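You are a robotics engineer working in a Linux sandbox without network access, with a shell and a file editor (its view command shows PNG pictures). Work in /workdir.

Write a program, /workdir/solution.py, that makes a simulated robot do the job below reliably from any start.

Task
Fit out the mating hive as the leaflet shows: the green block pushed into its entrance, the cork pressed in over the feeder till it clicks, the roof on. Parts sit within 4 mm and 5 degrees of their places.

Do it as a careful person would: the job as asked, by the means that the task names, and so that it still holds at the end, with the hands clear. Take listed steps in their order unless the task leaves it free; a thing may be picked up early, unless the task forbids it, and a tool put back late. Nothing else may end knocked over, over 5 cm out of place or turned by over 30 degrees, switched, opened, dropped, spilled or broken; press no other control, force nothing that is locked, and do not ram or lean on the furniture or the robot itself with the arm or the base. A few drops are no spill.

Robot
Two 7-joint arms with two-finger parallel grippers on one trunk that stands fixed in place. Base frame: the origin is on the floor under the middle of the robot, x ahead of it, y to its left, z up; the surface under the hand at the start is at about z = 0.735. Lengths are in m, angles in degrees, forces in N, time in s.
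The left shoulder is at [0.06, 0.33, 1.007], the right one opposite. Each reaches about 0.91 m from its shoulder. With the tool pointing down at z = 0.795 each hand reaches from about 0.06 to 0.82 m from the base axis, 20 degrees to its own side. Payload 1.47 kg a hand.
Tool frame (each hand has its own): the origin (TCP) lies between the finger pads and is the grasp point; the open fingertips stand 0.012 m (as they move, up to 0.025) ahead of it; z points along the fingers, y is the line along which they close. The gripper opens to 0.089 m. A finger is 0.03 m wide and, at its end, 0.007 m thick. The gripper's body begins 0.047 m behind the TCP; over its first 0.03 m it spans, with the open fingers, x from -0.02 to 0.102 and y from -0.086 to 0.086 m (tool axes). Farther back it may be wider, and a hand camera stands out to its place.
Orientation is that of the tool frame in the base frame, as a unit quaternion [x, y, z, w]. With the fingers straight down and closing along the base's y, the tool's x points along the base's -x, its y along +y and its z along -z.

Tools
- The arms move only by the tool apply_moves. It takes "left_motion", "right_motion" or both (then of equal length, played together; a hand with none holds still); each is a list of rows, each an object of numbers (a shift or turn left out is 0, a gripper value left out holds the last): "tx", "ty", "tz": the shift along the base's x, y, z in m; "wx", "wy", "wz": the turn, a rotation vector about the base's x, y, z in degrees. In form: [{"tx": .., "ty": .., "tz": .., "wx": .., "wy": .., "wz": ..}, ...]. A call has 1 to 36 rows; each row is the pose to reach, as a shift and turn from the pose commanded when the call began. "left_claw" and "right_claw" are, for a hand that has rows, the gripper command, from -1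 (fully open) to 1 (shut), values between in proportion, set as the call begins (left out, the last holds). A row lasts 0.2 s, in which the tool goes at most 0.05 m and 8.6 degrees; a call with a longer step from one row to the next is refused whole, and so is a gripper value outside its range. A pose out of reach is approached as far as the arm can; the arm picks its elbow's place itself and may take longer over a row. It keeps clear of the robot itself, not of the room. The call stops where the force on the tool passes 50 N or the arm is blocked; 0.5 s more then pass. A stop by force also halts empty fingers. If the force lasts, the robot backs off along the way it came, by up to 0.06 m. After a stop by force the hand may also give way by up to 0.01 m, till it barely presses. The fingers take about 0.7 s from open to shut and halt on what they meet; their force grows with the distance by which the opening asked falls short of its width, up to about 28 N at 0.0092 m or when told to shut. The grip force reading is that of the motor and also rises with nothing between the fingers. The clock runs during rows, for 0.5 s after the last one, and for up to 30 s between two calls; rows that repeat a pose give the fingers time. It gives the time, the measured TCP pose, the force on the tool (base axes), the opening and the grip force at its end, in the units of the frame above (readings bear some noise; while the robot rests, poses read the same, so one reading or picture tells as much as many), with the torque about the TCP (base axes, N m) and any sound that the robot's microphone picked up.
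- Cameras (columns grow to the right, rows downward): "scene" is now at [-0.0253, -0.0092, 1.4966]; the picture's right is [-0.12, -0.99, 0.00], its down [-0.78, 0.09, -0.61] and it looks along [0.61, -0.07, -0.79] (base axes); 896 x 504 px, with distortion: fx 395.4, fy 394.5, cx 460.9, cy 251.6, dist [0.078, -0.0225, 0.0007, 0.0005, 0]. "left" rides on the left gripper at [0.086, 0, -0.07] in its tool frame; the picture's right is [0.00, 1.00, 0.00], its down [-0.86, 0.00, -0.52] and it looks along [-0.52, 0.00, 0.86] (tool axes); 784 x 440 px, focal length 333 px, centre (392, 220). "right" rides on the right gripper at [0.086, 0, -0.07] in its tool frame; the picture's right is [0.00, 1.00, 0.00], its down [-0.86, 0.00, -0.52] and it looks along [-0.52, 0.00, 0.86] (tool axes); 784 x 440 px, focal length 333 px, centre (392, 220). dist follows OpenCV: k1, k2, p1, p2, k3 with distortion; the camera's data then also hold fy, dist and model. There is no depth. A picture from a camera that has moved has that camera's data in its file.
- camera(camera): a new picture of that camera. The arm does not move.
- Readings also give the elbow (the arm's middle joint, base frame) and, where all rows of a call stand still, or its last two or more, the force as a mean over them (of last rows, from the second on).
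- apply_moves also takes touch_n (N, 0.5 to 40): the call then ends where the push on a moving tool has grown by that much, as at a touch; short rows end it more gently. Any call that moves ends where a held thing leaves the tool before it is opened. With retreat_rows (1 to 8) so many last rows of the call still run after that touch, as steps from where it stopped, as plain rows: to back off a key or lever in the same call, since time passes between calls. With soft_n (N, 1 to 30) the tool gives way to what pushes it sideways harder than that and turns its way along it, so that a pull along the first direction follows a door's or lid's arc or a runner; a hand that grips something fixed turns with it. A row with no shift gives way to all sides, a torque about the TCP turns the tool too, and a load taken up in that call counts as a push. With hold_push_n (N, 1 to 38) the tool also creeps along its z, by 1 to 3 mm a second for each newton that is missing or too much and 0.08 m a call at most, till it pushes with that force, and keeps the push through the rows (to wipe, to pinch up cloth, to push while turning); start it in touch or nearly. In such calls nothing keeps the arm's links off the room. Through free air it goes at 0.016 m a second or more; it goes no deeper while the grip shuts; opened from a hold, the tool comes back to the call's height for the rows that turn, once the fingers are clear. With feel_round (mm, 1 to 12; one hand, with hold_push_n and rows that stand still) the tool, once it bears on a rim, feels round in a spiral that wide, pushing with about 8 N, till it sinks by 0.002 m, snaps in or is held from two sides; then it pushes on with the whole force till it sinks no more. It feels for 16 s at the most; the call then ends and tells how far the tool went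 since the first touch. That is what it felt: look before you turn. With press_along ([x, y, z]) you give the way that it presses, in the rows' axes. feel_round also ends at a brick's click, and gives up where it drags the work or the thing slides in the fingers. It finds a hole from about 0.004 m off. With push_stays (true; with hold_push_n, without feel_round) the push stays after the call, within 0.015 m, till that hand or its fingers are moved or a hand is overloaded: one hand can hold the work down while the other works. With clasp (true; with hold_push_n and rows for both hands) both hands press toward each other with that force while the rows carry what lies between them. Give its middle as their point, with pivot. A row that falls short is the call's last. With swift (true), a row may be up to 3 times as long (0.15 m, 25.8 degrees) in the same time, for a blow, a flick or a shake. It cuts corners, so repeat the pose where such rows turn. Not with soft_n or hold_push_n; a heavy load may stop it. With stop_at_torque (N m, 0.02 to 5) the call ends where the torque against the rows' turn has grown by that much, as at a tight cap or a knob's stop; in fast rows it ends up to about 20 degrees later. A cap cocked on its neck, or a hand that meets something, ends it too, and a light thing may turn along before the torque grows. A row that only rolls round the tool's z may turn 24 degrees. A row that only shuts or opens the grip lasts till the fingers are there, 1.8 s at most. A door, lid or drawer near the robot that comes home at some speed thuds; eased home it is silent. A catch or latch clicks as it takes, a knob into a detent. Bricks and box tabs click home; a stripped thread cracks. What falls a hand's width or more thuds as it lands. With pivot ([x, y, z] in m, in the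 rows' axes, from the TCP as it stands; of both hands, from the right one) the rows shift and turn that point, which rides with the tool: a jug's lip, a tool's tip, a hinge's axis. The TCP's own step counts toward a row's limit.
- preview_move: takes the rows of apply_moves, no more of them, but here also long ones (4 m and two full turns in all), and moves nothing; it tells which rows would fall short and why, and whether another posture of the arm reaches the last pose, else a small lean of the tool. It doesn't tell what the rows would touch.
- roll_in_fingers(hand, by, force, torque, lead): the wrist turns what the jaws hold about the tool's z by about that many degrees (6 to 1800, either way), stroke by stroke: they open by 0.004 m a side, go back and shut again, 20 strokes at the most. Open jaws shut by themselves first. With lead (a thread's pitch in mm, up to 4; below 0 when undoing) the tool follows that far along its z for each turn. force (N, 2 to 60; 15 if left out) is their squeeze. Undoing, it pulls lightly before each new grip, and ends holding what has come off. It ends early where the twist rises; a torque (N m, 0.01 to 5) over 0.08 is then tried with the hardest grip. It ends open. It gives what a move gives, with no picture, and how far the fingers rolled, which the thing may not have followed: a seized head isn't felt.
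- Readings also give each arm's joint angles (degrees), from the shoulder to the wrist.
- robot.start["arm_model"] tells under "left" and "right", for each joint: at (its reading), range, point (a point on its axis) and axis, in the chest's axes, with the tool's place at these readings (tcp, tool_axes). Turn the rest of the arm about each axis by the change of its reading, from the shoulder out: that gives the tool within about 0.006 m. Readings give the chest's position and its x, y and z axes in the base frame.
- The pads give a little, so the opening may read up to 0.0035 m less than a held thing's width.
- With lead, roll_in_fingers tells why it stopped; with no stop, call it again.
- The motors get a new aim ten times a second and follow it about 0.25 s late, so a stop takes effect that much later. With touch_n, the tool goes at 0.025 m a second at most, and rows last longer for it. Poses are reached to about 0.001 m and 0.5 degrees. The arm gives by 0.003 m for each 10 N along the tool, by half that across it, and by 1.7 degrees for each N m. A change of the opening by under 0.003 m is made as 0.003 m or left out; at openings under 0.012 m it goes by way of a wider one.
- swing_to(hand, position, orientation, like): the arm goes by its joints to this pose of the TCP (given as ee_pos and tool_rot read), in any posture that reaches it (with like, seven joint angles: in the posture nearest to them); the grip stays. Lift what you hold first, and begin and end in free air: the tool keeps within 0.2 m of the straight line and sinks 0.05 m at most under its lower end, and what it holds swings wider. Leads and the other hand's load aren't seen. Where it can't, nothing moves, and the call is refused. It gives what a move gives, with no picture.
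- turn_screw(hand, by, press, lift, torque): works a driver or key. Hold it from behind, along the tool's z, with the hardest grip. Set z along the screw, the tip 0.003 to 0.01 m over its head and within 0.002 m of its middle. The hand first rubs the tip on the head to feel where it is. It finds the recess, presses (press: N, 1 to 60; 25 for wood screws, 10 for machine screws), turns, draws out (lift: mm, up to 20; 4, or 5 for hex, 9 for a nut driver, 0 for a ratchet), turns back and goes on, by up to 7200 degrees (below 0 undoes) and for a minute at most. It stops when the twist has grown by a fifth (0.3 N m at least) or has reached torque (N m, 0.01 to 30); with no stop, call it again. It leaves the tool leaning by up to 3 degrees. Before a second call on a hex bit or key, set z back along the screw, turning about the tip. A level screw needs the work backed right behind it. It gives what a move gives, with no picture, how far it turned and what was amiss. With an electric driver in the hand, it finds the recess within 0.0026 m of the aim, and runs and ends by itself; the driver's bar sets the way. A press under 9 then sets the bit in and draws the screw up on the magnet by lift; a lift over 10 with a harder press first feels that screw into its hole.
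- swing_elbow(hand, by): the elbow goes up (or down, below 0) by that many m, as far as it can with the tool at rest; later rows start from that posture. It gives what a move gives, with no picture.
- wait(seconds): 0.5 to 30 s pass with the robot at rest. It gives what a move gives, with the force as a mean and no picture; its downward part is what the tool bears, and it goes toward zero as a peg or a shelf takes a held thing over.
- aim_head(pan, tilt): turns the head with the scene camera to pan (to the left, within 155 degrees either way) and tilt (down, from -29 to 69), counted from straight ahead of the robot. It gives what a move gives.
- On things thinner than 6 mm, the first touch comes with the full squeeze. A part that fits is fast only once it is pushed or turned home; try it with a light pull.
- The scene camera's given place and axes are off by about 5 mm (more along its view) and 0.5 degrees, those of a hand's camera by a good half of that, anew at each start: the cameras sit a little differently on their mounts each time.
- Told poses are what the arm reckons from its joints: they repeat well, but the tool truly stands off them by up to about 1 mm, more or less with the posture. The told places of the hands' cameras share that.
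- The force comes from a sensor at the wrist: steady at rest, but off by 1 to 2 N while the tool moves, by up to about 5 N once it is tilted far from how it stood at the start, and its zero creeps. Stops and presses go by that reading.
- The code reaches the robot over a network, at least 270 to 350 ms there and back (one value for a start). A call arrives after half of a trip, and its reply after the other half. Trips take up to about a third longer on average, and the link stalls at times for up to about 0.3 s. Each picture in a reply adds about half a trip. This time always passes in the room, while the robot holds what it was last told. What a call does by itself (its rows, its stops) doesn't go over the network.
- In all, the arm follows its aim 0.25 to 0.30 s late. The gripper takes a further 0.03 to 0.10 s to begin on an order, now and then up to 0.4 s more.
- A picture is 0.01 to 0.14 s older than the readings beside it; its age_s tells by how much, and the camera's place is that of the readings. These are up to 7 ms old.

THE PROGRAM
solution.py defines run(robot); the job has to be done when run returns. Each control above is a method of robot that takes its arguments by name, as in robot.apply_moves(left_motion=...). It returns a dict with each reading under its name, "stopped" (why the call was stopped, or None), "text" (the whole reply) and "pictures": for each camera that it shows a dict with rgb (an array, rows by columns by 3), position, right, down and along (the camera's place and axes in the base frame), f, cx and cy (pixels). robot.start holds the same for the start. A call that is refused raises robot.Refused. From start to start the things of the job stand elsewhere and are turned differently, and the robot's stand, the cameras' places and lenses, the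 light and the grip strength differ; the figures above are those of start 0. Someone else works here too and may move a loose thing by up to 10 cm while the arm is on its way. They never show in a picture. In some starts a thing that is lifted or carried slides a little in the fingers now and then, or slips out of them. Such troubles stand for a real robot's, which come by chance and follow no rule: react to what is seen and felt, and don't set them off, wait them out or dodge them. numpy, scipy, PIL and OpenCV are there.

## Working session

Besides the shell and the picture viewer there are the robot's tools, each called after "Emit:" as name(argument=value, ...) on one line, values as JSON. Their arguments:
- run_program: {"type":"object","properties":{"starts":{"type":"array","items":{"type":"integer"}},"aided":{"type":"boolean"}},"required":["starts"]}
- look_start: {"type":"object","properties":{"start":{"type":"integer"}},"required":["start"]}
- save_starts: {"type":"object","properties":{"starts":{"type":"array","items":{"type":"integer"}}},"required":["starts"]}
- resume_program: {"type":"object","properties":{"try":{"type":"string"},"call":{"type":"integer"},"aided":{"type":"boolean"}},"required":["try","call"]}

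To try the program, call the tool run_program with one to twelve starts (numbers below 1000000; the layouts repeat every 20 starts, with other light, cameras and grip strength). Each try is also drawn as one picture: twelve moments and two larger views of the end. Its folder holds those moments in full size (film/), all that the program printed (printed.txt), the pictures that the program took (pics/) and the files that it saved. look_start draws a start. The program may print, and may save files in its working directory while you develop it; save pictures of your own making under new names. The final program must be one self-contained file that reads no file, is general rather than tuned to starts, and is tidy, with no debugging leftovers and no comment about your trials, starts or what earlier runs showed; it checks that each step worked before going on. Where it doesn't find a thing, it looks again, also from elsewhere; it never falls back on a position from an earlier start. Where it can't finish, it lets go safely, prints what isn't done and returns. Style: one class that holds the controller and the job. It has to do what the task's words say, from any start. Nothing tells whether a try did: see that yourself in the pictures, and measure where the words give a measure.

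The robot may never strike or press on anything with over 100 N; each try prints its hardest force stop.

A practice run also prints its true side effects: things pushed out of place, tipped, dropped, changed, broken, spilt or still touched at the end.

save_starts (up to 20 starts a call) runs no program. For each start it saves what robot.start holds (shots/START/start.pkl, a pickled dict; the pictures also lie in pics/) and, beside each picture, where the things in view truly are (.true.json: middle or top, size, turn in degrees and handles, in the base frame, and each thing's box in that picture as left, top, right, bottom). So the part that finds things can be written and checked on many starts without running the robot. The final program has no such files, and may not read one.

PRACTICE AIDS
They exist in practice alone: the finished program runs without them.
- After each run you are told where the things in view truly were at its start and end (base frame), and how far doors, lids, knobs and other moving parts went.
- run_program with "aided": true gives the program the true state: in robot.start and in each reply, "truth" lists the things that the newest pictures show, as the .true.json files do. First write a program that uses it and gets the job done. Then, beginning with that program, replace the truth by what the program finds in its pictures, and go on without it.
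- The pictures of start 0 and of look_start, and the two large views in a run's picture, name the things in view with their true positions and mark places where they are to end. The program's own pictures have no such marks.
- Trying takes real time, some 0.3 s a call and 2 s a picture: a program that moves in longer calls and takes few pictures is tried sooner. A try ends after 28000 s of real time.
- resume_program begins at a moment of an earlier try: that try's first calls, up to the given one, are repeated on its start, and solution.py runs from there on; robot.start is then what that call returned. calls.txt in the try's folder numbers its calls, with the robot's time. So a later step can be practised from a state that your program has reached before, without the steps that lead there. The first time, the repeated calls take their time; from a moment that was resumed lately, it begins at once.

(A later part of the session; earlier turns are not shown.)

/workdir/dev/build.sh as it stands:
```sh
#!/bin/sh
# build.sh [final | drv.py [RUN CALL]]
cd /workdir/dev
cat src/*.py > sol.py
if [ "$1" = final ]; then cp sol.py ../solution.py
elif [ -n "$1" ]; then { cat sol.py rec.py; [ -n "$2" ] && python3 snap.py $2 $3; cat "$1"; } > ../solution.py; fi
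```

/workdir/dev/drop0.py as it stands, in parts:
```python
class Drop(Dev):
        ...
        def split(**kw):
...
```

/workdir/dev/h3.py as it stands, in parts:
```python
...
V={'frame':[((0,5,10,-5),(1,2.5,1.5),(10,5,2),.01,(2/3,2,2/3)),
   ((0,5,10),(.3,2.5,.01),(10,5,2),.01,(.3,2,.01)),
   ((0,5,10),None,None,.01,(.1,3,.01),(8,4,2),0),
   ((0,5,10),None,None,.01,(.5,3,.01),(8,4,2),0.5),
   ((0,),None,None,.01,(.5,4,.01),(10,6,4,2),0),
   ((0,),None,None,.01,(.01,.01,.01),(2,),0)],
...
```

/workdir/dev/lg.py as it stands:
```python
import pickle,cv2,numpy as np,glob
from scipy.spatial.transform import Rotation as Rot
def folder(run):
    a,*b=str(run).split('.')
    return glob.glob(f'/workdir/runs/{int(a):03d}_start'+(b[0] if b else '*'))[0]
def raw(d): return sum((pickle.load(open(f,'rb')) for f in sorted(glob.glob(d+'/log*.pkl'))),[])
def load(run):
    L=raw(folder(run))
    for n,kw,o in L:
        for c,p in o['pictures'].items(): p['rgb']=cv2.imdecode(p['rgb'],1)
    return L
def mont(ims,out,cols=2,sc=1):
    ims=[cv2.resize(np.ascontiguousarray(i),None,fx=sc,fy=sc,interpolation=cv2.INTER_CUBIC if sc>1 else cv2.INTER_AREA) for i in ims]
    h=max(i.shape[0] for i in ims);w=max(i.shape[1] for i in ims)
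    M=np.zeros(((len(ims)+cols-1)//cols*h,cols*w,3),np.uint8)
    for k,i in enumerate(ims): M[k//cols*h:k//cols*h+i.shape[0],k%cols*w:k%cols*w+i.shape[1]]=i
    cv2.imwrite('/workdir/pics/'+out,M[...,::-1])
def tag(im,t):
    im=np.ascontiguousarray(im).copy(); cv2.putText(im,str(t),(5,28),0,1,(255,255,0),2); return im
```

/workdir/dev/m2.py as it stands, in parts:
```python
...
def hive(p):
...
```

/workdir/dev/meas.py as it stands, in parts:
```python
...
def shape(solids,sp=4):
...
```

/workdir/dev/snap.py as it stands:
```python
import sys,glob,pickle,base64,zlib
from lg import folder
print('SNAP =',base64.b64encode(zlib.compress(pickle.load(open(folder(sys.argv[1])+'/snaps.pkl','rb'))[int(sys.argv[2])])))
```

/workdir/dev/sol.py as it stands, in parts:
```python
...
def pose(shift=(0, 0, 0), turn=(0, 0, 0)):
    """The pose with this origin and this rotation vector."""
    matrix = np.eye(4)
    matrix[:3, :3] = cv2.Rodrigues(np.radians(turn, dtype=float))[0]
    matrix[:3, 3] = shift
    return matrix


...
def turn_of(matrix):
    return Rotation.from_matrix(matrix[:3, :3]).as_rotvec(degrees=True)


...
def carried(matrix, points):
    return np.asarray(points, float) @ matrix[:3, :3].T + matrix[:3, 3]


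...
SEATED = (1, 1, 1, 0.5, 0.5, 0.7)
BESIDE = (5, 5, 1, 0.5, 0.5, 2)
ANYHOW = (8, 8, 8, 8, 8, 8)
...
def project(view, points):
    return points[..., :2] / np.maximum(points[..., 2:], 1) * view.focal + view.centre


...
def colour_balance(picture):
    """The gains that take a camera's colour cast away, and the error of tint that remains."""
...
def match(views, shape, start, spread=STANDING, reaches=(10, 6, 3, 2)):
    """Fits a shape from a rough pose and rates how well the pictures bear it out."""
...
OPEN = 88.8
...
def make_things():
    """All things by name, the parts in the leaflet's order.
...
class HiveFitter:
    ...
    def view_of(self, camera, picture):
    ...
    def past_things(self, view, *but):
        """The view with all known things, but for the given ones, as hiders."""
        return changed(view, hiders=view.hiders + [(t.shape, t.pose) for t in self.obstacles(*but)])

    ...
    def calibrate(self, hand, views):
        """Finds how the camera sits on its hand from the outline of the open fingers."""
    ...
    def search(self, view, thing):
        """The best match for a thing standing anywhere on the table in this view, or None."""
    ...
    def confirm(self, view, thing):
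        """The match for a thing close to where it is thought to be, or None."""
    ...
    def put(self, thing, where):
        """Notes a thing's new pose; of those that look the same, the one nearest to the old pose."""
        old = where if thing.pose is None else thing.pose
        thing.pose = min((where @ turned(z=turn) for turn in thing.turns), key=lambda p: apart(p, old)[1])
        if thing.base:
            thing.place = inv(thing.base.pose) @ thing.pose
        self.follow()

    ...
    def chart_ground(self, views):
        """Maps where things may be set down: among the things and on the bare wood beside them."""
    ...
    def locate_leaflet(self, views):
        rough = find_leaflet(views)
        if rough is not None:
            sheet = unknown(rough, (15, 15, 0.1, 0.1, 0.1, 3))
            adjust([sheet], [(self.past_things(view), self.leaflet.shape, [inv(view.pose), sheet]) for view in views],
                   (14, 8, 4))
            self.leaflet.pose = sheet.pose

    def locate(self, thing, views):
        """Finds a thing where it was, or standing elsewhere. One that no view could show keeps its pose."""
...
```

View /workdir/pics/m39b.png

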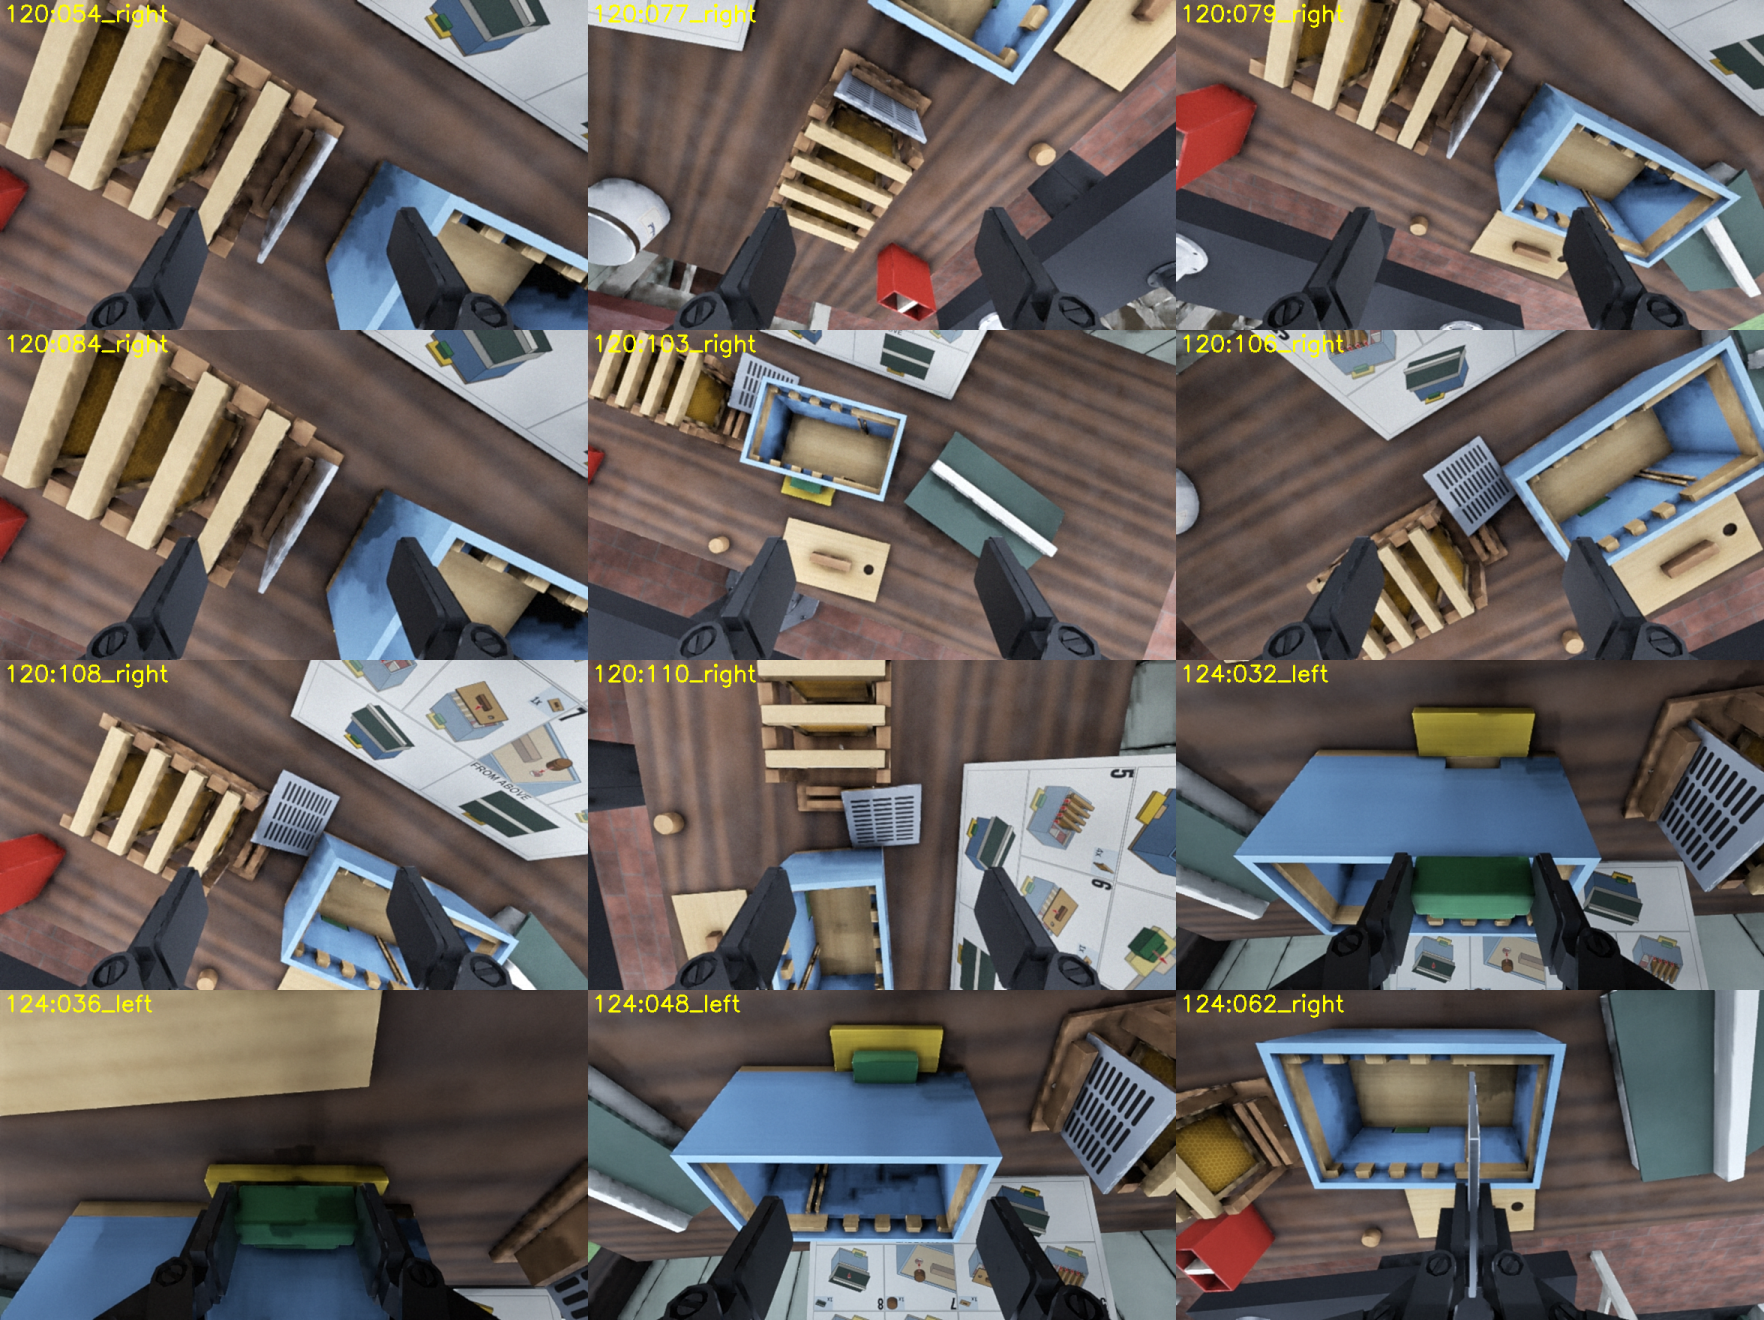

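```bash
cd /workdir/dev; cat ../runs/040_start124/pics/048_left.json; echo; cat r.sh; cat rec.py; sed -n 30,80p d7.py; cat dropbuild.sh; cat drv.py | tail -25; cat ed.py
```

```text
{"position": [0.4143, -0.1937, 0.9749], "right": [0.1576, 0.9875, -0.0043], "down": [0.6735, -0.1043, 0.7319], "along": [0.7223, -0.1183, -0.6814], "f": 333.0, "cx": 392.0, "cy": 220.0, "age_s": 0.121}
#!/bin/sh
cd /workdir/dev; export OMP_NUM_THREADS=1 OPENBLAS_NUM_THREADS=1; rm -f /workdir/pics/a.png; ./build.sh; python3 "$@"

import pickle as _pk, time as _tm, traceback as _tb
_out=open('dev.txt','w')
def say(*a):
    print(*a,file=_out,flush=True)
class Rec:
    """dev only: logs every call and reply"""
    def __init__(s,robot):
        s._r=robot; s.start=robot.start; s.Refused=robot.Refused; s.log=[('start',{},s._slim(robot.start))]; s.job=None; s.snaps={}; s.truth=robot.start.get('truth'); s.t=0
    def _slim(s,o):
        d=dict(o); d['pictures']={c:{k:(v if k!='rgb' else cv2.imencode('.png',v)[1]) for k,v in p.items()} for c,p in o.get('pictures',{}).items()}
        return d
    def snap(s):
        J=s.job
        if J: s.snaps[len(s.log)-1]=_pk.dumps(dict(things={n:{k:(v.name if k=='base' and v else v) for k,v in vars(t).items() if k not in('shape','grips','rescue','drags','turns','solids','sides')} for n,t in J.things.items()},
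            hands=[{k:(v.name if k=='holds' and v else v) for k,v in vars(h).items()} for h in J.hands],
            rest={k:v for k,v in vars(J).items() if k not in('robot','things','hands','hive','rack','leaflet','parts','reply') and not callable(v)}))
    def __getattr__(s,n):
        f=getattr(s._r,n)
        def g(**kw):
            s.snap()
            try: o=f(**kw)
            except s.Refused as e:
                say('   REFUSED',len(s.log),n,str(e)[:150])
                s.log.append((n,kw,{'refused':str(e),'pictures':{}})); raise
            if o.get('truth'): s.truth=o['truth']
            s.t=o.get('time_s',s.t)
            if o.get('heard'): say('   HEARD',len(s.log),o['heard'])
            if o.get('stopped') and 'as much as was asked' not in str(o['stopped']): say('   STOP',len(s.log),str(o['stopped'])[:150])
            s.log.append((n,kw,s._slim(o))); return o
        return g
    def save(s):
        _pk.dump(s.snaps,open('snaps.pkl','wb'))
        for i in range(0,len(s.log),150): _pk.dump(s.log[i:i+150],open('log%s.pkl'%('_%02d'%(i//150) if i else ''),'wb'))
def restore(J,blob):
    import base64,zlib
    d=_pk.loads(zlib.decompress(base64.b64decode(blob)) if blob[:1]!=b'\x80' else blob)
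    for n,t in d['things'].items():
        vars(J.things[n]).update(t)
        if t['base']: J.things[n].base=J.things[t['base']]
    for h,v in zip(J.hands,d['hands']):
        vars(h).update(v); h.holds=J.things[h.holds] if h.holds else None
    vars(J).update(d['rest']);J.balances={**J.balances,**{k:(np.ones(3),np.r_[v[:3],0]) for k,v in vars(J).pop('casts',{}).items()}};J.ground=old_ground(J.ground)
_NAMES={'hive':'hive box','excluder':'queen excluder','feeder':'feeder tub','block':'entrance block','board':'crown board','roof':'hive roof','cork':'cork','leaflet':'hive leaflet','frame':'wax frame'}
def versus(R,t):
    """error of a believed pose against the truth"""
    if t.pose is None: return 'None'
    if not R.truth: return ''
    T=R.truth['things'] if isinstance(R.truth,dict) else R.truth
    T=[x for x in T if x['name']==_NAMES.get(t.name.split()[0])]
    if not T: return 'no truth'
    c=carried(t.pose,t.shape.middle)
    x=min(T,key=lambda x:norm(np.array(x['centre'])*1000-c));d=c-np.array(x['centre'])*1000
    m=360/len(t.turns)
    return 'err %.1f %.1f %.1f yaw %.1f tilt %s'%(*d,(yaw_of(t.pose)-x['yaw']+m/2)%m-m/2,x['tilt'])
def six(T): return '[%.1f %.1f %.1f | %.1f %.1f %.1f]'%(*T[:3,3],*turn_of(T))
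def old_ground(H):
    if not isinstance(H,ConvexHull): return H
    among=np.max(CELLS[...,:2]@H.equations[:,:2].T+H.equations[:,2],axis=-1)<20
    beside=(np.abs(CELLS[...,0]-H.min_bound[0]-150)<150)&(CELLS[...,1]<H.max_bound[1]+180)&(CELLS[...,1]>H.min_bound[1]-60)
    return 10*cv2.distanceTransform((among|beside).astype(np.uint8),cv2.DIST_L2,5)
    def inspect(s,hand,part,*a):
        p=super().inspect(hand,part,*a);say('  ',s.n(),'inspect',six(p),versus(s.robot,part),'| hive',versus(s.robot,s.hive));return p
def run(robot):
    global _R
    np.set_printoptions(suppress=True, linewidth=170,precision=1)
    _R=robot=Rec(robot)
    try:
        J=globals().get('Drop',Dev)(robot)
        if 'SNAP' in globals(): restore(J,SNAP); J.take_in(robot.start)
        robot.job=J
        if 'SNAP' in globals(): J.parts=J.parts
        J.run(); say(J.n(),'END' if all(p.fitted for p in J.parts) else 'GAVE UP')
    except Exception:
        say(_tb.format_exc()[-900:]); print('failed')
    finally: robot.save()
def run(robot):
    global _R
    np.set_printoptions(suppress=True, linewidth=170,precision=1)
    r=robot.wait(seconds=0.5);r['pictures']={c:robot.camera(camera=c)['pictures'][c] for c in('scene','left','right')}
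    _R=R=Rec(robot);R.start=r;R.log=[('start',{},R._slim(r))]
    try:
        J=Dev(R);R.job=J
        for n in('block','excluder'):
            t=J.things[n];t.base,t.place,t.fitted=J.hive,t.seats[0],True
        f=J.things['feeder'];f.fallen=True;f.last=np.array([425.,193,764])
        J.install(f);say(J.n(),'END',f.fitted)
    except Exception:
        say(_tb.format_exc()[-900:]); print('failed')
    finally: R.save()
#!/bin/sh
# dropbuild.sh SALT "dict(...)" [RUN CALL]
cd /workdir/dev
{ cat drv.py drop0.py; echo "SALT=$1"; echo "CHANCE=$2"; } > drop.py; ./build.sh drop.py $3 $4
    def observe_held(s,view,hand):
        old=hand.grasp;super().observe_held(view,hand)
        say('  ',s.n(),'held',six(inv(hand.grasp)@old),'w%.1f'%hand.opening,versus(s.robot,hand.holds))
    def pin_down(s,part,views,point):
        t0=_tm.process_time();p=super().pin_down(part,views,point)
        say('  ',s.n(),'PIN',part.name,point,None if p is None else six(p)+' slant %.0f '%slant(p)+versus(s.robot,changed(part,pose=p)),'cpu %.0f'%(_tm.process_time()-t0));return p
    def take(s,hand,thing,grip):
        r=super().take(hand,thing,grip);say('  ',s.n(),'took' if r else 'REPLAN','w%.1f'%hand.opening,hand.force);return r
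    def let_go(s,hand):
        say('  ',s.n(),'let go at',six(inv(s.hive.pose)@hand.holds.pose) if s.hive.pose is not None else '',hand.force);super().let_go(hand)
    def inspect(s,hand,part,*a):
        p=super().inspect(hand,part,*a);say('  ',s.n(),'inspect',six(p),versus(s.robot,part),'| hive',versus(s.robot,s.hive));return p
def run(robot):
    global _R
    np.set_printoptions(suppress=True, linewidth=170,precision=1)
    _R=robot=Rec(robot)
    try:
        J=globals().get('Drop',Dev)(robot)
        if 'SNAP' in globals(): restore(J,SNAP); J.take_in(robot.start)
        robot.job=J
        if 'SNAP' in globals(): J.parts=J.parts
        J.run(); say(J.n(),'END' if all(p.fitted for p in J.parts) else 'GAVE UP')
    except Exception:
        say(_tb.format_exc()[-900:]); print('failed')
    finally: robot.save()
def sub(p,a,b):
    s=open(p).read();assert s.count(a)==1,(s.count(a),a);open(p,'w').write(s.replace(a,b))
def between(p,a,b,new):
    s=open(p).read();i=s.index(a);j=s.index(b,i);open(p,'w').write(s[:i]+new+s[j:])
G,SH,VI,RE,J=['src/%s.py'%n for n in('10_geometry','20_shapes','30_vision','40_reach','50_job')]
```

```bash
cd /workdir/dev; cat > off.py <<'E'
"""offline rebuild of a final-build try from its pictures"""
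import json,glob,os
from sol import *
import sol
np.set_printoptions(suppress=True,linewidth=170,precision=1)
def six(T): return '[%.1f %.1f %.1f | %.1f %.1f %.1f]'%(*T[:3,3],*turn_of(T))
def pic(d,name):
    p=json.load(open(f'{d}/pics/{name}.json'));p['rgb']=cv2.imread(f'{d}/pics/{name}.png')[...,::-1].copy();return p
class Off(HiveFitter):
    def __init__(s,d):
        s.d=d;s.names=[os.path.basename(f)[:-4] for f in sorted(glob.glob(d+'/pics/*.png'))]
        s.things=make_things();s.parts=[t for t in s.things.values() if t.seats]
        s.hive,s.rack,s.leaflet=(s.things[n] for n in('hive','rack','leaflet'))
        s.hands=[Record(side=a,out=o,offset=np.zeros(3),mount=np.eye(4),holds=None,doubts=False,told=np.zeros(3),opening=OPEN) for a,o in(('left',1),('right',-1))]
        s.balances={c:colour_balance(pic(d,'000_'+c)) for c in('scene','left','right')}
        s.snags=[];V={}
        for h in s.hands:
            V[h.side]=[s.v(n) for n in [n for n in s.names if h.side in n][:3]];s.calibrate(h,V[h.side])
        s.first=V['left']+V['right']
        for t in s.things.values():
            if t is not s.leaflet and not t.base: s.locate(t,s.first)
        s.locate_leaflet([s.v('000_scene')]+s.first);s.chart_ground(s.first)
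    def v(s,n):
        if isinstance(n,int): n=[x for x in s.names if int(x[:3])==n][0]
        return s.view_of(n[4:],pic(s.d,n))
E
cat > q1.py <<'E'
from off import *
from lg import mont,tag
J=Off('/workdir/runs/040_start124');b=J.things['block'];seat=b.seats[0];b.pose=None
ims=[]
for n in J.names:
    k=int(n[:3])
    if k<48 or 'scene' in n: continue
    v=J.v(n);r=J.confirm(v,J.hive)
    if not r: continue
    J.put(J.hive,r.pose)
    views=[J.past_things(v,b)];home=J.hive.pose@seat
    rs=[match(views,b.shape,home,SEATED,(5,3,2,2)),match(views,b.shape,home,BESIDE,(16,8,4,2)),match(views,b.shape,home,ANYHOW,(20,10,5,2))]
    if rs[0].count>20:
        print(n,six(J.hive.pose),' '.join(six(inv(home)@r.pose)+'%d/%d'%(r.count,r.expected) for r in rs))
        p=project(v,carried(inv(v.pose)@home,b.shape.middle)).astype(int)
        im=np.pad(v.rgb,((60,60),(80,80),(0,0)))[p[1]:p[1]+120,p[0]:p[0]+160].clip(0,255).astype(np.uint8)
        ims.append(tag(cv2.resize(im,None,fx=3,fy=3,interpolation=cv2.INTER_CUBIC),n))
mont(ims[:9],'a.png',3)
E
./r.sh q1.py
```

```text
048_left [599.5 -258.0 735.9 | -0.0 -0.1 -99.2] [0.8 0.5 -0.1 | -0.0 0.0 0.1]67/102 [0.9 0.6 -0.2 | -0.0 0.0 0.1]66/102 [0.4 -2.3 -4.2 | 2.1 0.2 0.2]46/77
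103_right [597.9 -259.1 734.5 | -0.0 0.0 -99.1] [0.0 0.3 -0.1 | 0.0 -0.0 -0.0]21/30 [2.2 0.6 -0.0 | -0.0 -0.0 -0.0]27/30 [2.2 0.3 -0.7 | -0.1 -0.1 0.2]28/30
106_right [597.9 -258.9 734.5 | -0.0 -0.0 -99.1] [0.0 0.4 -0.2 | -0.0 -0.0 -0.0]21/31 [1.7 0.7 -0.0 | -0.0 -0.0 -0.1]28/31 [1.5 0.3 -0.7 | -0.1 -0.0 -0.1]29/31
197_right [598.1 -258.0 734.5 | -0.0 0.0 -99.1] [0.8 0.3 0.3 | 0.0 0.1 0.0]72/84 [1.0 0.5 0.0 | 0.0 0.0 -0.0]71/81 [0.1 0.7 -0.2 | 0.3 2.2 1.3]76/82
215_right [598.3 -257.8 734.3 | 0.0 0.0 -99.2] [0.4 0.4 0.3 | -0.0 0.2 0.2]80/106 [0.8 0.7 -0.2 | -0.0 0.2 0.4]84/101 [-0.0 0.4 0.1 | -0.2 1.1 0.7]56/59
```

View /workdir/pics/a.png

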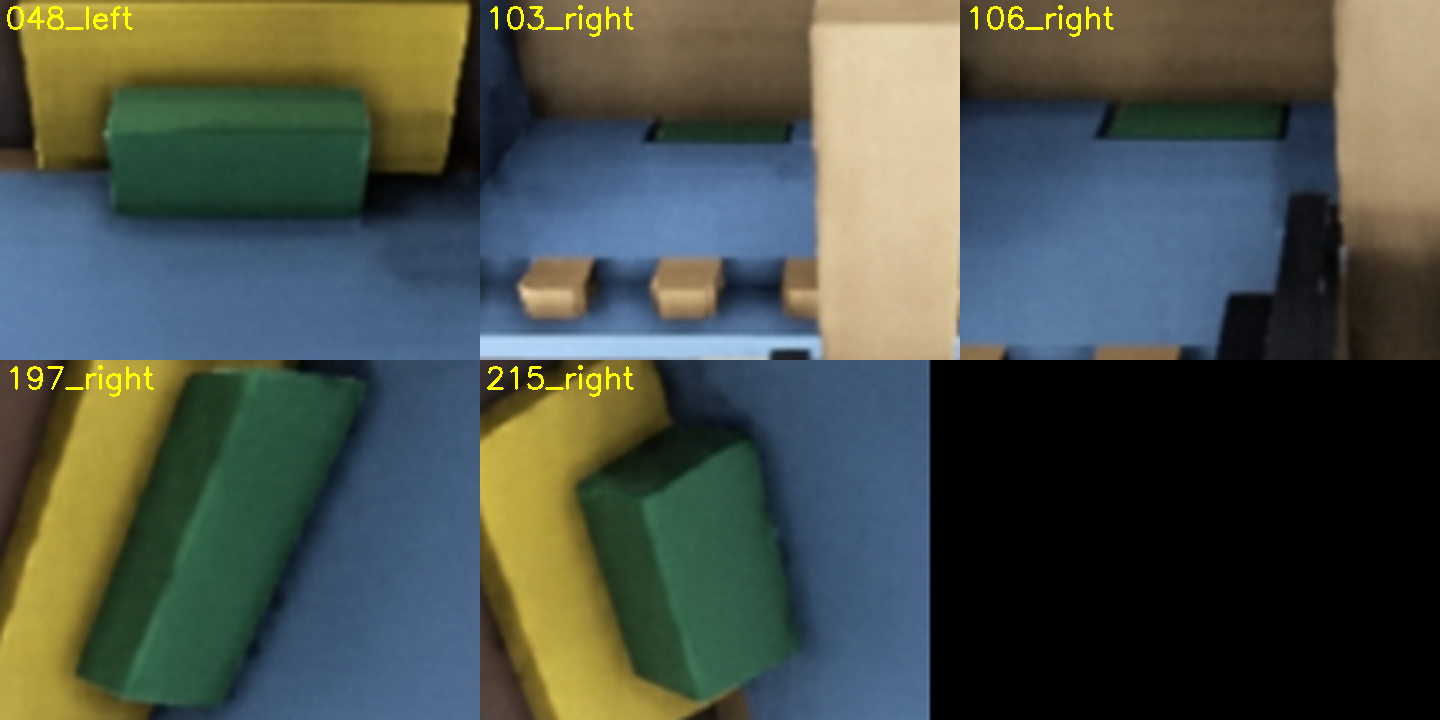

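```bash
cd /workdir/dev; cat > m39.py <<'E'
import cv2,glob,numpy as np,os
from lg import mont,tag
d='/workdir/runs/040_start124'
def rd(f): return cv2.imread(f)[...,::-1]
ims=[tag(rd(f),os.path.basename(f)[:-4]) for f in sorted(glob.glob(d+'/pics/*.png'))[-7:]]
fs=sorted(glob.glob(d+'/film/*'));print(fs)
for f in fs[-4:]:
    if 'png' in f or 'jpg' in f:
        im=rd(f);print(f,im.shape);ims.append(tag(cv2.resize(im[120:340,280:672],None,fx=2,fy=2,interpolation=cv2.INTER_CUBIC),os.path.basename(f)))
mont(ims,'a.png',3,0.8)
E
./r.sh m39.py; tail -45 ../runs/040_start124/calls.txt | tr '\n' ';'
```

```text
['/workdir/runs/040_start124/film/00_0s.png', '/workdir/runs/040_start124/film/01_20s.png', '/workdir/runs/040_start124/film/02_64s.png', '/workdir/runs/040_start124/film/03_95s.png', '/workdir/runs/040_start124/film/04_119s.png', '/workdir/runs/040_start124/film/05_148s.png', '/workdir/runs/040_start124/film/06_189s.png', '/workdir/runs/040_start124/film/07_224s.png', '/workdir/runs/040_start124/film/08_285s.png', '/workdir/runs/040_start124/film/09_355s.png', '/workdir/runs/040_start124/film/10_422s.png', '/workdir/runs/040_start124/film/11_511s.png']
/workdir/runs/040_start124/film/08_285s.png (400, 640, 3)
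/workdir/runs/040_start124/film/09_355s.png (400, 640, 3)
/workdir/runs/040_start124/film/10_422s.png (400, 640, 3)
/workdir/runs/040_start124/film/11_511s.png (400, 640, 3)
173 410.4 s apply_moves;174 411.7 s apply_moves;175 413.5 s apply_moves;176 414.6 s apply_moves;177 416.5 s apply_moves;178 416.8 s camera;179 421.8 s apply_moves;180 422.1 s camera;181 424.0 s apply_moves;182 431.1 s apply_moves;183 432.4 s apply_moves;184 434.9 s apply_moves;185 437.8 s apply_moves;186 438.1 s camera;187 446.5 s apply_moves;188 447.6 s apply_moves;189 451.1 s apply_moves;190 452.4 s apply_moves;191 454.0 s apply_moves;192 455.1 s apply_moves;193 456.9 s apply_moves;194 457.2 s camera;195 460.2 s apply_moves;196 464.0 s apply_moves;197 465.3 s apply_moves;198 466.6 s apply_moves;199 467.8 s apply_moves;200 470.1 s apply_moves;201 472.8 s apply_moves;202 473.1 s camera;203 475.5 s apply_moves;204 480.2 s apply_moves;205 481.7 s apply_moves;206 484.2 s apply_moves;207 488.5 s apply_moves;208 488.8 s camera;209 493.1 s apply_moves;210 494.2 s apply_moves;211 498.2 s apply_moves;212 499.5 s apply_moves;213 501.2 s apply_moves;214 502.2 s apply_moves;215 504.5 s apply_moves;216 504.8 s camera;217 510.8 s apply_moves;
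```

View /workdir/pics/a.png

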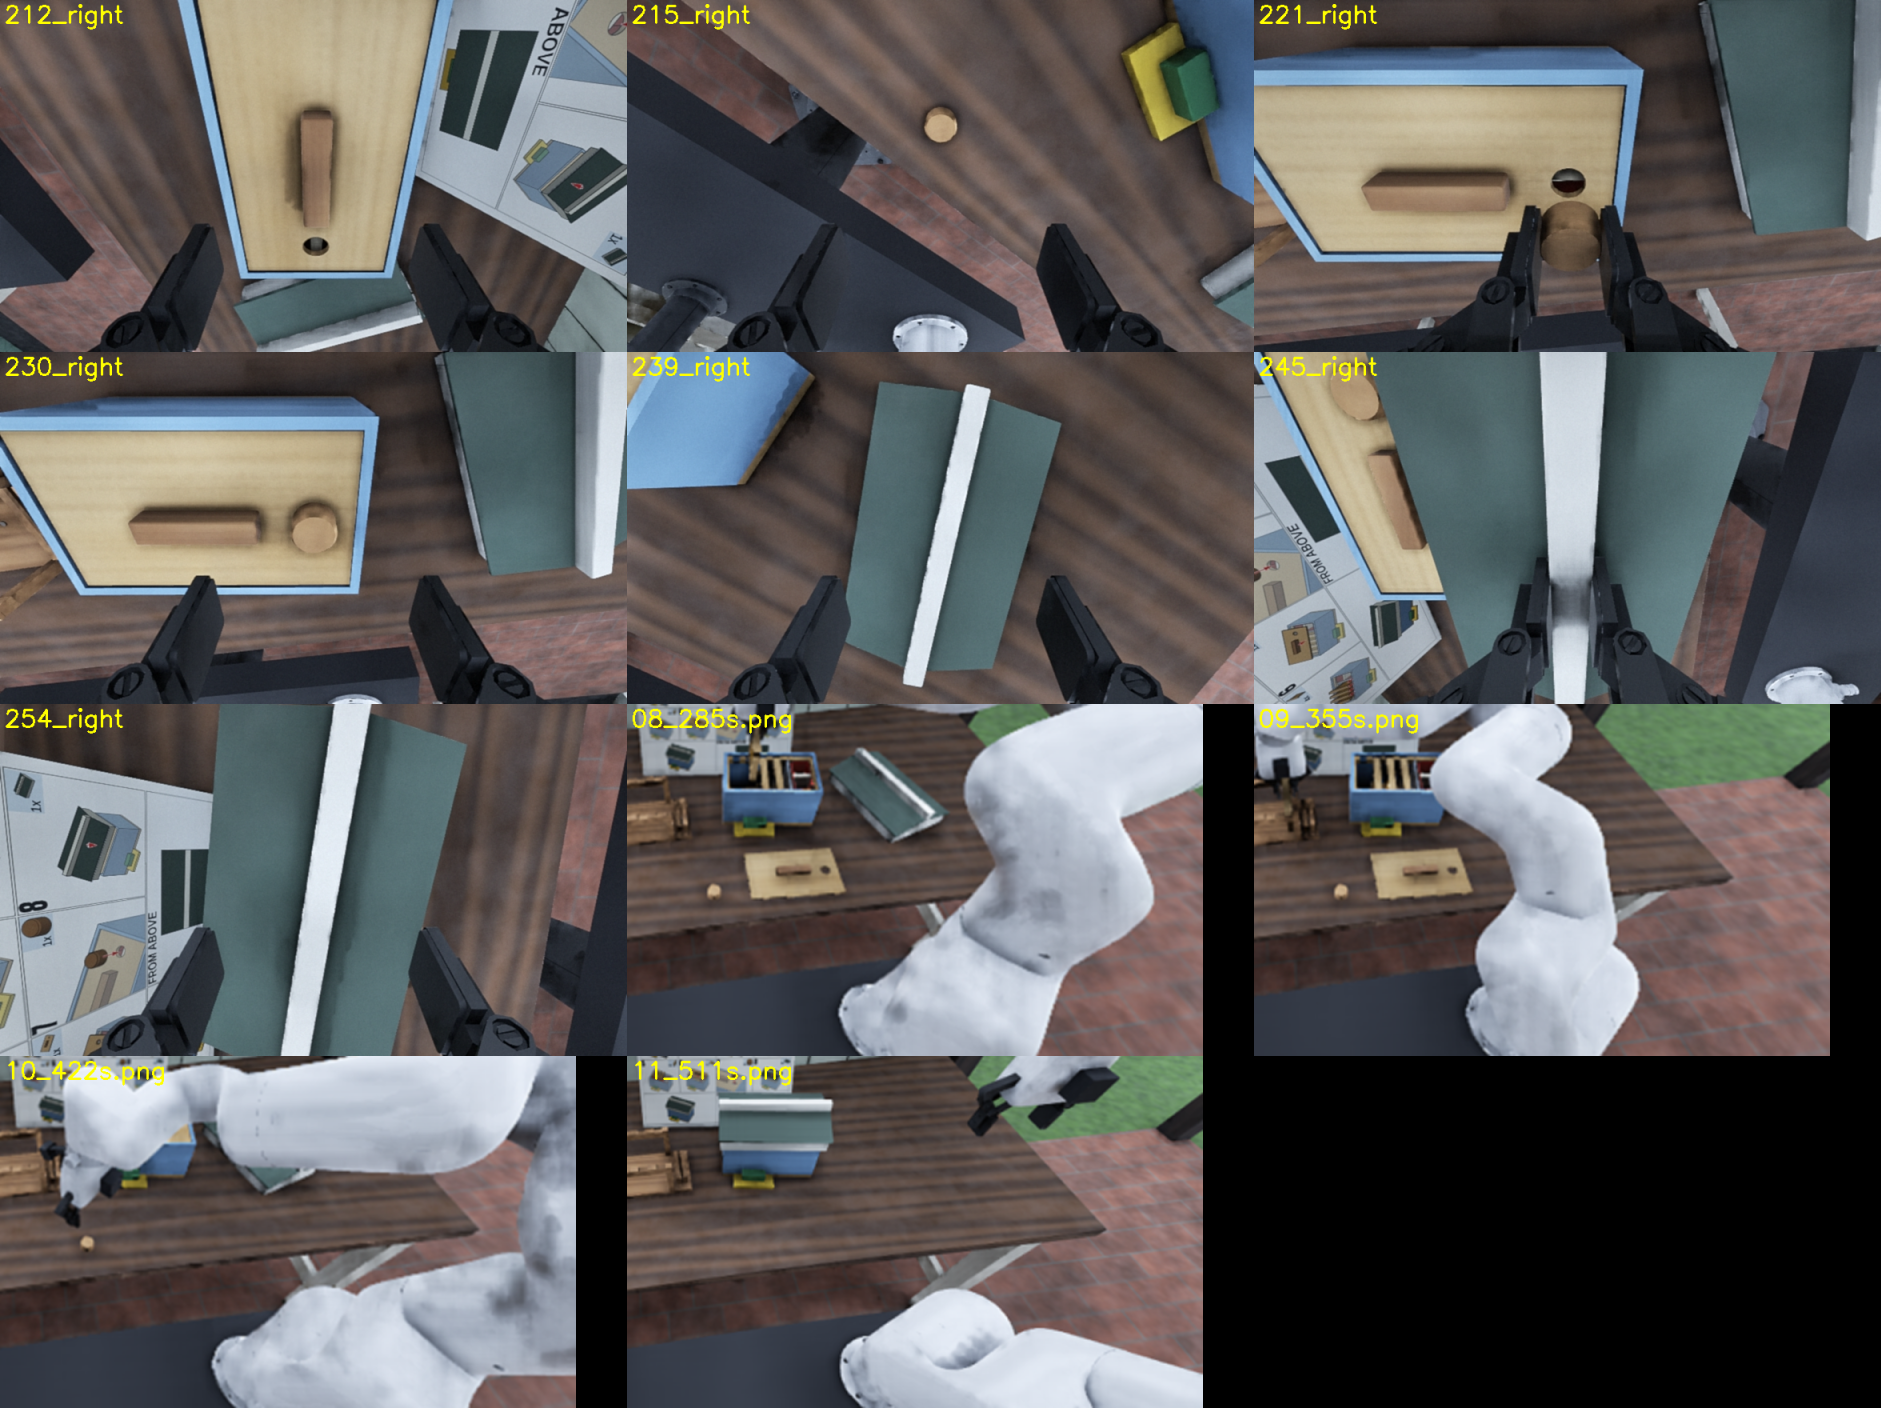

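```bash
cd /workdir; cat > solution.py <<'E'
def run(robot):
    r=robot.camera(camera="scene")
    T=r.get("truth");T=T['things'] if isinstance(T,dict) else T
    for x in T:
        if x['name'] in('hive box','entrance block'): print({k:x[k] for k in('name','centre','yaw','tilt')})
E
```

```text
(no output)
```

Emit:
resume_program(try="040_start124", call=195, aided=true)

```text
start 124: the program ran to its end; ended at 461 s after 1 calls; force stops 0; side effects: none; picture: runs/041_start124/film.png
truly, at the start (base frame, m): hive box middle [0.578, -0.254, 0.798], turned -99.0 degrees; wax frame middle [0.58, 0.144, 0.801], turned -90.0 degrees; wax frame middle [0.58, 0.102, 0.801], turned -90.0 degrees; wax frame middle [0.58, 0.06, 0.801], turned -90.0 degrees; wax frame middle [0.58, 0.018, 0.801], turned -90.0 degrees; queen excluder middle [0.58, -0.028, 0.796], turned -90.0 degrees; feeder tub middle [0.416, 0.128, 0.786], turned 85.0 degrees; entrance block middle [0.588, 0.249, 0.746], turned 63.0 degrees; crown board middle [0.382, -0.272, 0.747], turned -93.0 degrees; hive roof middle [0.573, -0.568, 0.776], turned -162.0 degrees; cork middle [0.352, -0.081, 0.747], turned -178.0 degrees
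truly, at the end (base frame, m): hive box middle [0.58, -0.253, 0.798], turned -99.0 degrees; wax frame middle [0.613, -0.174, 0.803], turned -99.0 degrees; wax frame middle [0.607, -0.208, 0.803], turned -99.0 degrees; wax frame middle [0.601, -0.241, 0.803], turned -99.0 degrees; wax frame middle [0.596, -0.275, 0.803], turned -100.0 degrees; feeder tub middle [0.587, -0.332, 0.798], turned -99.0 degrees; entrance block middle [0.533, -0.21, 0.758], turned -103.0 degrees; crown board middle [0.6, -0.257, 0.865], turned -99.0 degrees; hive roof middle [0.573, -0.568, 0.776], turned -162.0 degrees; cork middle [0.587, -0.333, 0.867], turned 128.0 degrees; hive leaflet middle [0.828, -0.156, 0.868], turned -97.0 degrees
{'name': 'hive box', 'centre': [0.58, -0.253, 0.798], 'yaw': -99.0, 'tilt': 0}
{'name': 'entrance block', 'centre': [0.533, -0.21, 0.758], 'yaw': -103.0, 'tilt': 0}
```

Emit:
resume_program(try="040_start124", call=201, aided=true)

```text
start 124: the program ran to its end; ended at 473 s after 1 calls; force stops 0; side effects: none; picture: runs/042_start124/film.png
truly, at the start (base frame, m): hive box middle [0.578, -0.254, 0.798], turned -99.0 degrees; wax frame middle [0.58, 0.144, 0.801], turned -90.0 degrees; wax frame middle [0.58, 0.102, 0.801], turned -90.0 degrees; wax frame middle [0.58, 0.06, 0.801], turned -90.0 degrees; wax frame middle [0.58, 0.018, 0.801], turned -90.0 degrees; queen excluder middle [0.58, -0.028, 0.796], turned -90.0 degrees; feeder tub middle [0.416, 0.128, 0.786], turned 85.0 degrees; entrance block middle [0.588, 0.249, 0.746], turned 63.0 degrees; crown board middle [0.382, -0.272, 0.747], turned -93.0 degrees; hive roof middle [0.573, -0.568, 0.776], turned -162.0 degrees; cork middle [0.352, -0.081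, 0.747], turned -178.0 degrees
truly, at the end (base frame, m): hive box middle [0.58, -0.253, 0.798], turned -99.0 degrees; entrance block middle [0.533, -0.21, 0.758], turned -103.0 degrees; crown board middle [0.6, -0.257, 0.865], turned -99.0 degrees; hive roof middle [0.573, -0.568, 0.776], turned -162.0 degrees; cork middle [0.588, -0.333, 0.865], turned 128.0 degrees
{'name': 'hive box', 'centre': [0.58, -0.253, 0.798], 'yaw': -99.0, 'tilt': 0}
{'name': 'entrance block', 'centre': [0.533, -0.21, 0.758], 'yaw': -103.0, 'tilt': 0}
```

Emit:
resume_program(try="040_start124", call=42, aided=true)

```text
start 124: the program ran to its end; ended at 131 s after 1 calls; force stops 0; side effects: none; picture: runs/043_start124/film.png
truly, at the start (base frame, m): hive box middle [0.578, -0.254, 0.798], turned -99.0 degrees; wax frame middle [0.58, 0.144, 0.801], turned -90.0 degrees; wax frame middle [0.58, 0.102, 0.801], turned -90.0 degrees; wax frame middle [0.58, 0.06, 0.801], turned -90.0 degrees; wax frame middle [0.58, 0.018, 0.801], turned -90.0 degrees; queen excluder middle [0.58, -0.028, 0.796], turned -90.0 degrees; feeder tub middle [0.416, 0.128, 0.786], turned 85.0 degrees; entrance block middle [0.588, 0.249, 0.746], turned 63.0 degrees; crown board middle [0.382, -0.272, 0.747], turned -93.0 degrees; hive roof middle [0.573, -0.568, 0.776], turned -162.0 degrees; cork middle [0.352, -0.081, 0.747], turned -178.0 degrees
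truly, at the end (base frame, m): hive box middle [0.579, -0.254, 0.798], turned -99.0 degrees; wax frame middle [0.58, 0.144, 0.801], turned -90.0 degrees; wax frame middle [0.58, 0.102, 0.801], turned -90.0 degrees; wax frame middle [0.58, 0.06, 0.801], turned -90.0 degrees; wax frame middle [0.58, 0.018, 0.801], turned -90.0 degrees; queen excluder middle [0.58, -0.028, 0.796], turned -90.0 degrees; feeder tub middle [0.416, 0.128, 0.786], turned 85.0 degrees; entrance block middle [0.535, -0.213, 0.758], turned -99.0 degrees; crown board middle [0.382, -0.272, 0.747], turned -93.0 degrees; hive roof middle [0.573, -0.568, 0.776], turned -162.0 degrees; cork middle [0.352, -0.081, 0.747], turned -178.0 degrees; hive leaflet middle [0.828, -0.156, 0.868], turned -97.0 degrees
{'name': 'hive box', 'centre': [0.579, -0.254, 0.798], 'yaw': -99.0, 'tilt': 0}
{'name': 'entrance block', 'centre': [0.535, -0.213, 0.758], 'yaw': -99.0, 'tilt': 0}
```

Emit:
resume_program(try="040_start124", call=180, aided=true)

```text
start 124: the program ran to its end; ended at 413 s after 1 calls; force stops 2, the hardest at 104 N; side effects: none; picture: runs/044_start124/film.png
truly, at the start (base frame, m): hive box middle [0.578, -0.254, 0.798], turned -99.0 degrees; wax frame middle [0.58, 0.144, 0.801], turned -90.0 degrees; wax frame middle [0.58, 0.102, 0.801], turned -90.0 degrees; wax frame middle [0.58, 0.06, 0.801], turned -90.0 degrees; wax frame middle [0.58, 0.018, 0.801], turned -90.0 degrees; queen excluder middle [0.58, -0.028, 0.796], turned -90.0 degrees; feeder tub middle [0.416, 0.128, 0.786], turned 85.0 degrees; entrance block middle [0.588, 0.249, 0.746], turned 63.0 degrees; crown board middle [0.382, -0.272, 0.747], turned -93.0 degrees; hive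 roof middle [0.573, -0.568, 0.776], turned -162.0 degrees; cork middle [0.352, -0.081, 0.747], turned -178.0 degrees
truly, at the end (base frame, m): hive box middle [0.607, -0.26, 0.798], turned -91.0 degrees; wax frame middle [0.581, 0.018, 0.897], turned -90.0 degrees; wax frame middle [0.58, 0.102, 0.801], turned -90.0 degrees; wax frame middle [0.58, 0.06, 0.801], turned -90.0 degrees; wax frame middle [0.58, 0.018, 0.801], turned -90.0 degrees; queen excluder middle [0.625, -0.306, 0.798], turned -91.0 degrees; feeder tub middle [0.423, 0.1, 0.786], turned 77.0 degrees; entrance block middle [0.556, -0.225, 0.758], turned -91.0 degrees; crown board middle [0.382, -0.272, 0.747], turned -93.0 degrees; hive roof middle [0.573, -0.568, 0.776], turned -162.0 degrees; cork middle [0.352, -0.081, 0.747], turned -178.0 degrees
{'name': 'hive box', 'centre': [0.607, -0.26, 0.798], 'yaw': -91.0, 'tilt': 0}
{'name': 'entrance block', 'centre': [0.556, -0.225, 0.758], 'yaw': -91.0, 'tilt': 0}
```

```bash
cd /workdir/dev; ./build.sh final
cat > q2.py <<'E'
import glob,pickle,numpy as np
from lg import raw
for d in sorted(glob.glob('/workdir/runs/0[23]*_start*')):
    if int(d.split('/')[-1][:3])<24 or not glob.glob(d+'/log*.pkl'): continue
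    try: L=raw(d)
    except Exception as e: continue
    rows=[]
    for k,(n,kw,o) in enumerate(L):
        T=o.get('truth')
        if not T or n!='camera': continue
        T=T['things'] if isinstance(T,dict) else T
        h=[x for x in T if x['name']=='hive box'];b=[x for x in T if x['name']=='entrance block']
        if not(h and b): continue
        h,b=h[0],b[0];a=np.radians(h['yaw']);v=1000*(np.array(b['centre'])-h['centre'])
        x,y=v[0]*np.cos(a)+v[1]*np.sin(a)+35,-v[0]*np.sin(a)+v[1]*np.cos(a)+51.2;w=(b['yaw']-h['yaw']+180)%360-180
        if abs(x)<8 and abs(y)<8 and abs(v[2]+40)<3: rows.append((k,x,y,w))
    if rows:
        f,l=rows[0],rows[-1]
        print(d.split('/')[-1],'first %d %.1f %.1f %.0f'%f,' last %d %.1f %.1f %.0f'%l,'of',len(L),'***' if abs(l[2])>2 or abs(l[3])>2 else '')
E
./r.sh q2.py > q2.txt; wc -l q2.txt; grep '\*\*\*' q2.txt; awk '{print $10}' q2.txt | sort -n | awk '{a[NR]=$1} END{print a[1],a[int(NR*.1)],a[int(NR/2)],a[int(NR*.9)],a[NR]}'; awk '{print $11}' q2.txt | sort -n | uniq -c; head -5 q2.txt
```

```text
63 q2.txt
026_start42 first 50 0.4 -1.0 1  last 307 0.5 -3.7 1 of 333 ***
026_start48 first 48 -1.4 0.8 0  last 245 -1.5 -2.9 0 of 247 ***
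027_start53 first 91 -0.1 0.5 0  last 380 0.5 -2.0 0 of 382 ***
028_start19 first 2 0.1 -3.5 0  last 21 -0.8 -2.9 -1 of 22 ***
-3.7 -1.7 -0.2 0.6 1.1
      5 -1
     57 0
      1 1
024_start24 first 2 1.5 -0.4 0  last 101 -0.3 -1.0 0 of 106 
025_start24 first 2 0.6 0.2 0  last 80 0.2 -1.4 0 of 87 
026_start40 first 42 0.3 -0.1 0  last 230 1.3 -0.1 0 of 232 
026_start41 first 58 -0.1 0.5 0  last 230 0.0 -0.4 0 of 232 
026_start42 first 50 0.4 -1.0 1  last 307 0.5 -3.7 1 of 333 ***
```

```bash
cd /workdir/dev; cat > q3.py <<'E'
import glob,pickle,numpy as np
from lg import raw
for d in sorted(glob.glob('/workdir/runs/0[23]*_start*')):
    if int(d.split('/')[-1][:3])<24 or not glob.glob(d+'/log*.pkl'): continue
    try: L=raw(d)
    except Exception as e: continue
    rows=[]
    for k,(n,kw,o) in enumerate(L):
        T=o.get('truth')
        if not T or n!='camera': continue
        T=T['things'] if isinstance(T,dict) else T
        h=[x for x in T if x['name']=='hive box'];b=[x for x in T if x['name']=='entrance block']
        if not(h and b): continue
        h,b=h[0],b[0];a=np.radians(h['yaw']);v=1000*(np.array(b['centre'])-h['centre'])
        x,y=v[0]*np.cos(a)+v[1]*np.sin(a)+35,-v[0]*np.sin(a)+v[1]*np.cos(a)+51.2;w=(b['yaw']-h['yaw']+180)%360-180
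        if abs(x)<8 and abs(y)<8 and abs(v[2]+40)<3: rows.append((k,x,y,w,h['centre'],h['yaw'],b['centre']))
    for a,b in zip(rows,rows[1:]):
        if b[2]-a[2]<-1.55:
            print(d.split('/')[-1],a[0],b[0],'y %.1f -> %.1f'%(a[2],b[2]),'hive moved',(1000*(np.array(b[4])-a[4])).round(),b[5]-a[5],'block moved',(1000*(np.array(b[6])-a[6])).round())
            txt=[l.rstrip()[:110] for l in open(d+'/dev.txt')]
            import re
            for l in txt:
                m=re.search(r'(\d+)',l)
                if m and a[0]<=int(m.group(1))<=b[0] and any(w in l for w in('PLAN','HEARD','SETBACK','STOP')): print('      ',l)
E
./r.sh q3.py | head -90
```

```text
026_start42 284 303 y -1.1 -> -2.7 hive moved [32. 30.  0.] 85.0 block moved [ -6. -49.   0.]
          STOP 287 stopped in row 11 (right hand): the force on the tool passed its limit at 58 N (the readings are f
026_start48 70 79 y -0.4 -> -2.8 hive moved [0. 7. 0.] -14.0 block moved [ 6. 20.  0.]
       79 t215 PLAN feeder : feeder left lean 8 cost 3.8  cpu 0
027_start53 235 250 y 0.5 -> -1.7 hive moved [-3.  3.  0.] 1.0 block moved [-6.  2.  0.]
027_start60 178 189 y 0.9 -> -0.7 hive moved [0. 1. 0.] -1.0 block moved [-1.  1.  0.]
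       189 t448 PLAN cork : cork right lean 0 cost 0.8  cpu 0
029_start68 184 194 y 0.6 -> -1.0 hive moved [ 0. -1.  0.] -1.0 block moved [-1. -1.  0.]
       194 t464 PLAN cork : cork right lean 0 cost 0.7  cpu 0
```

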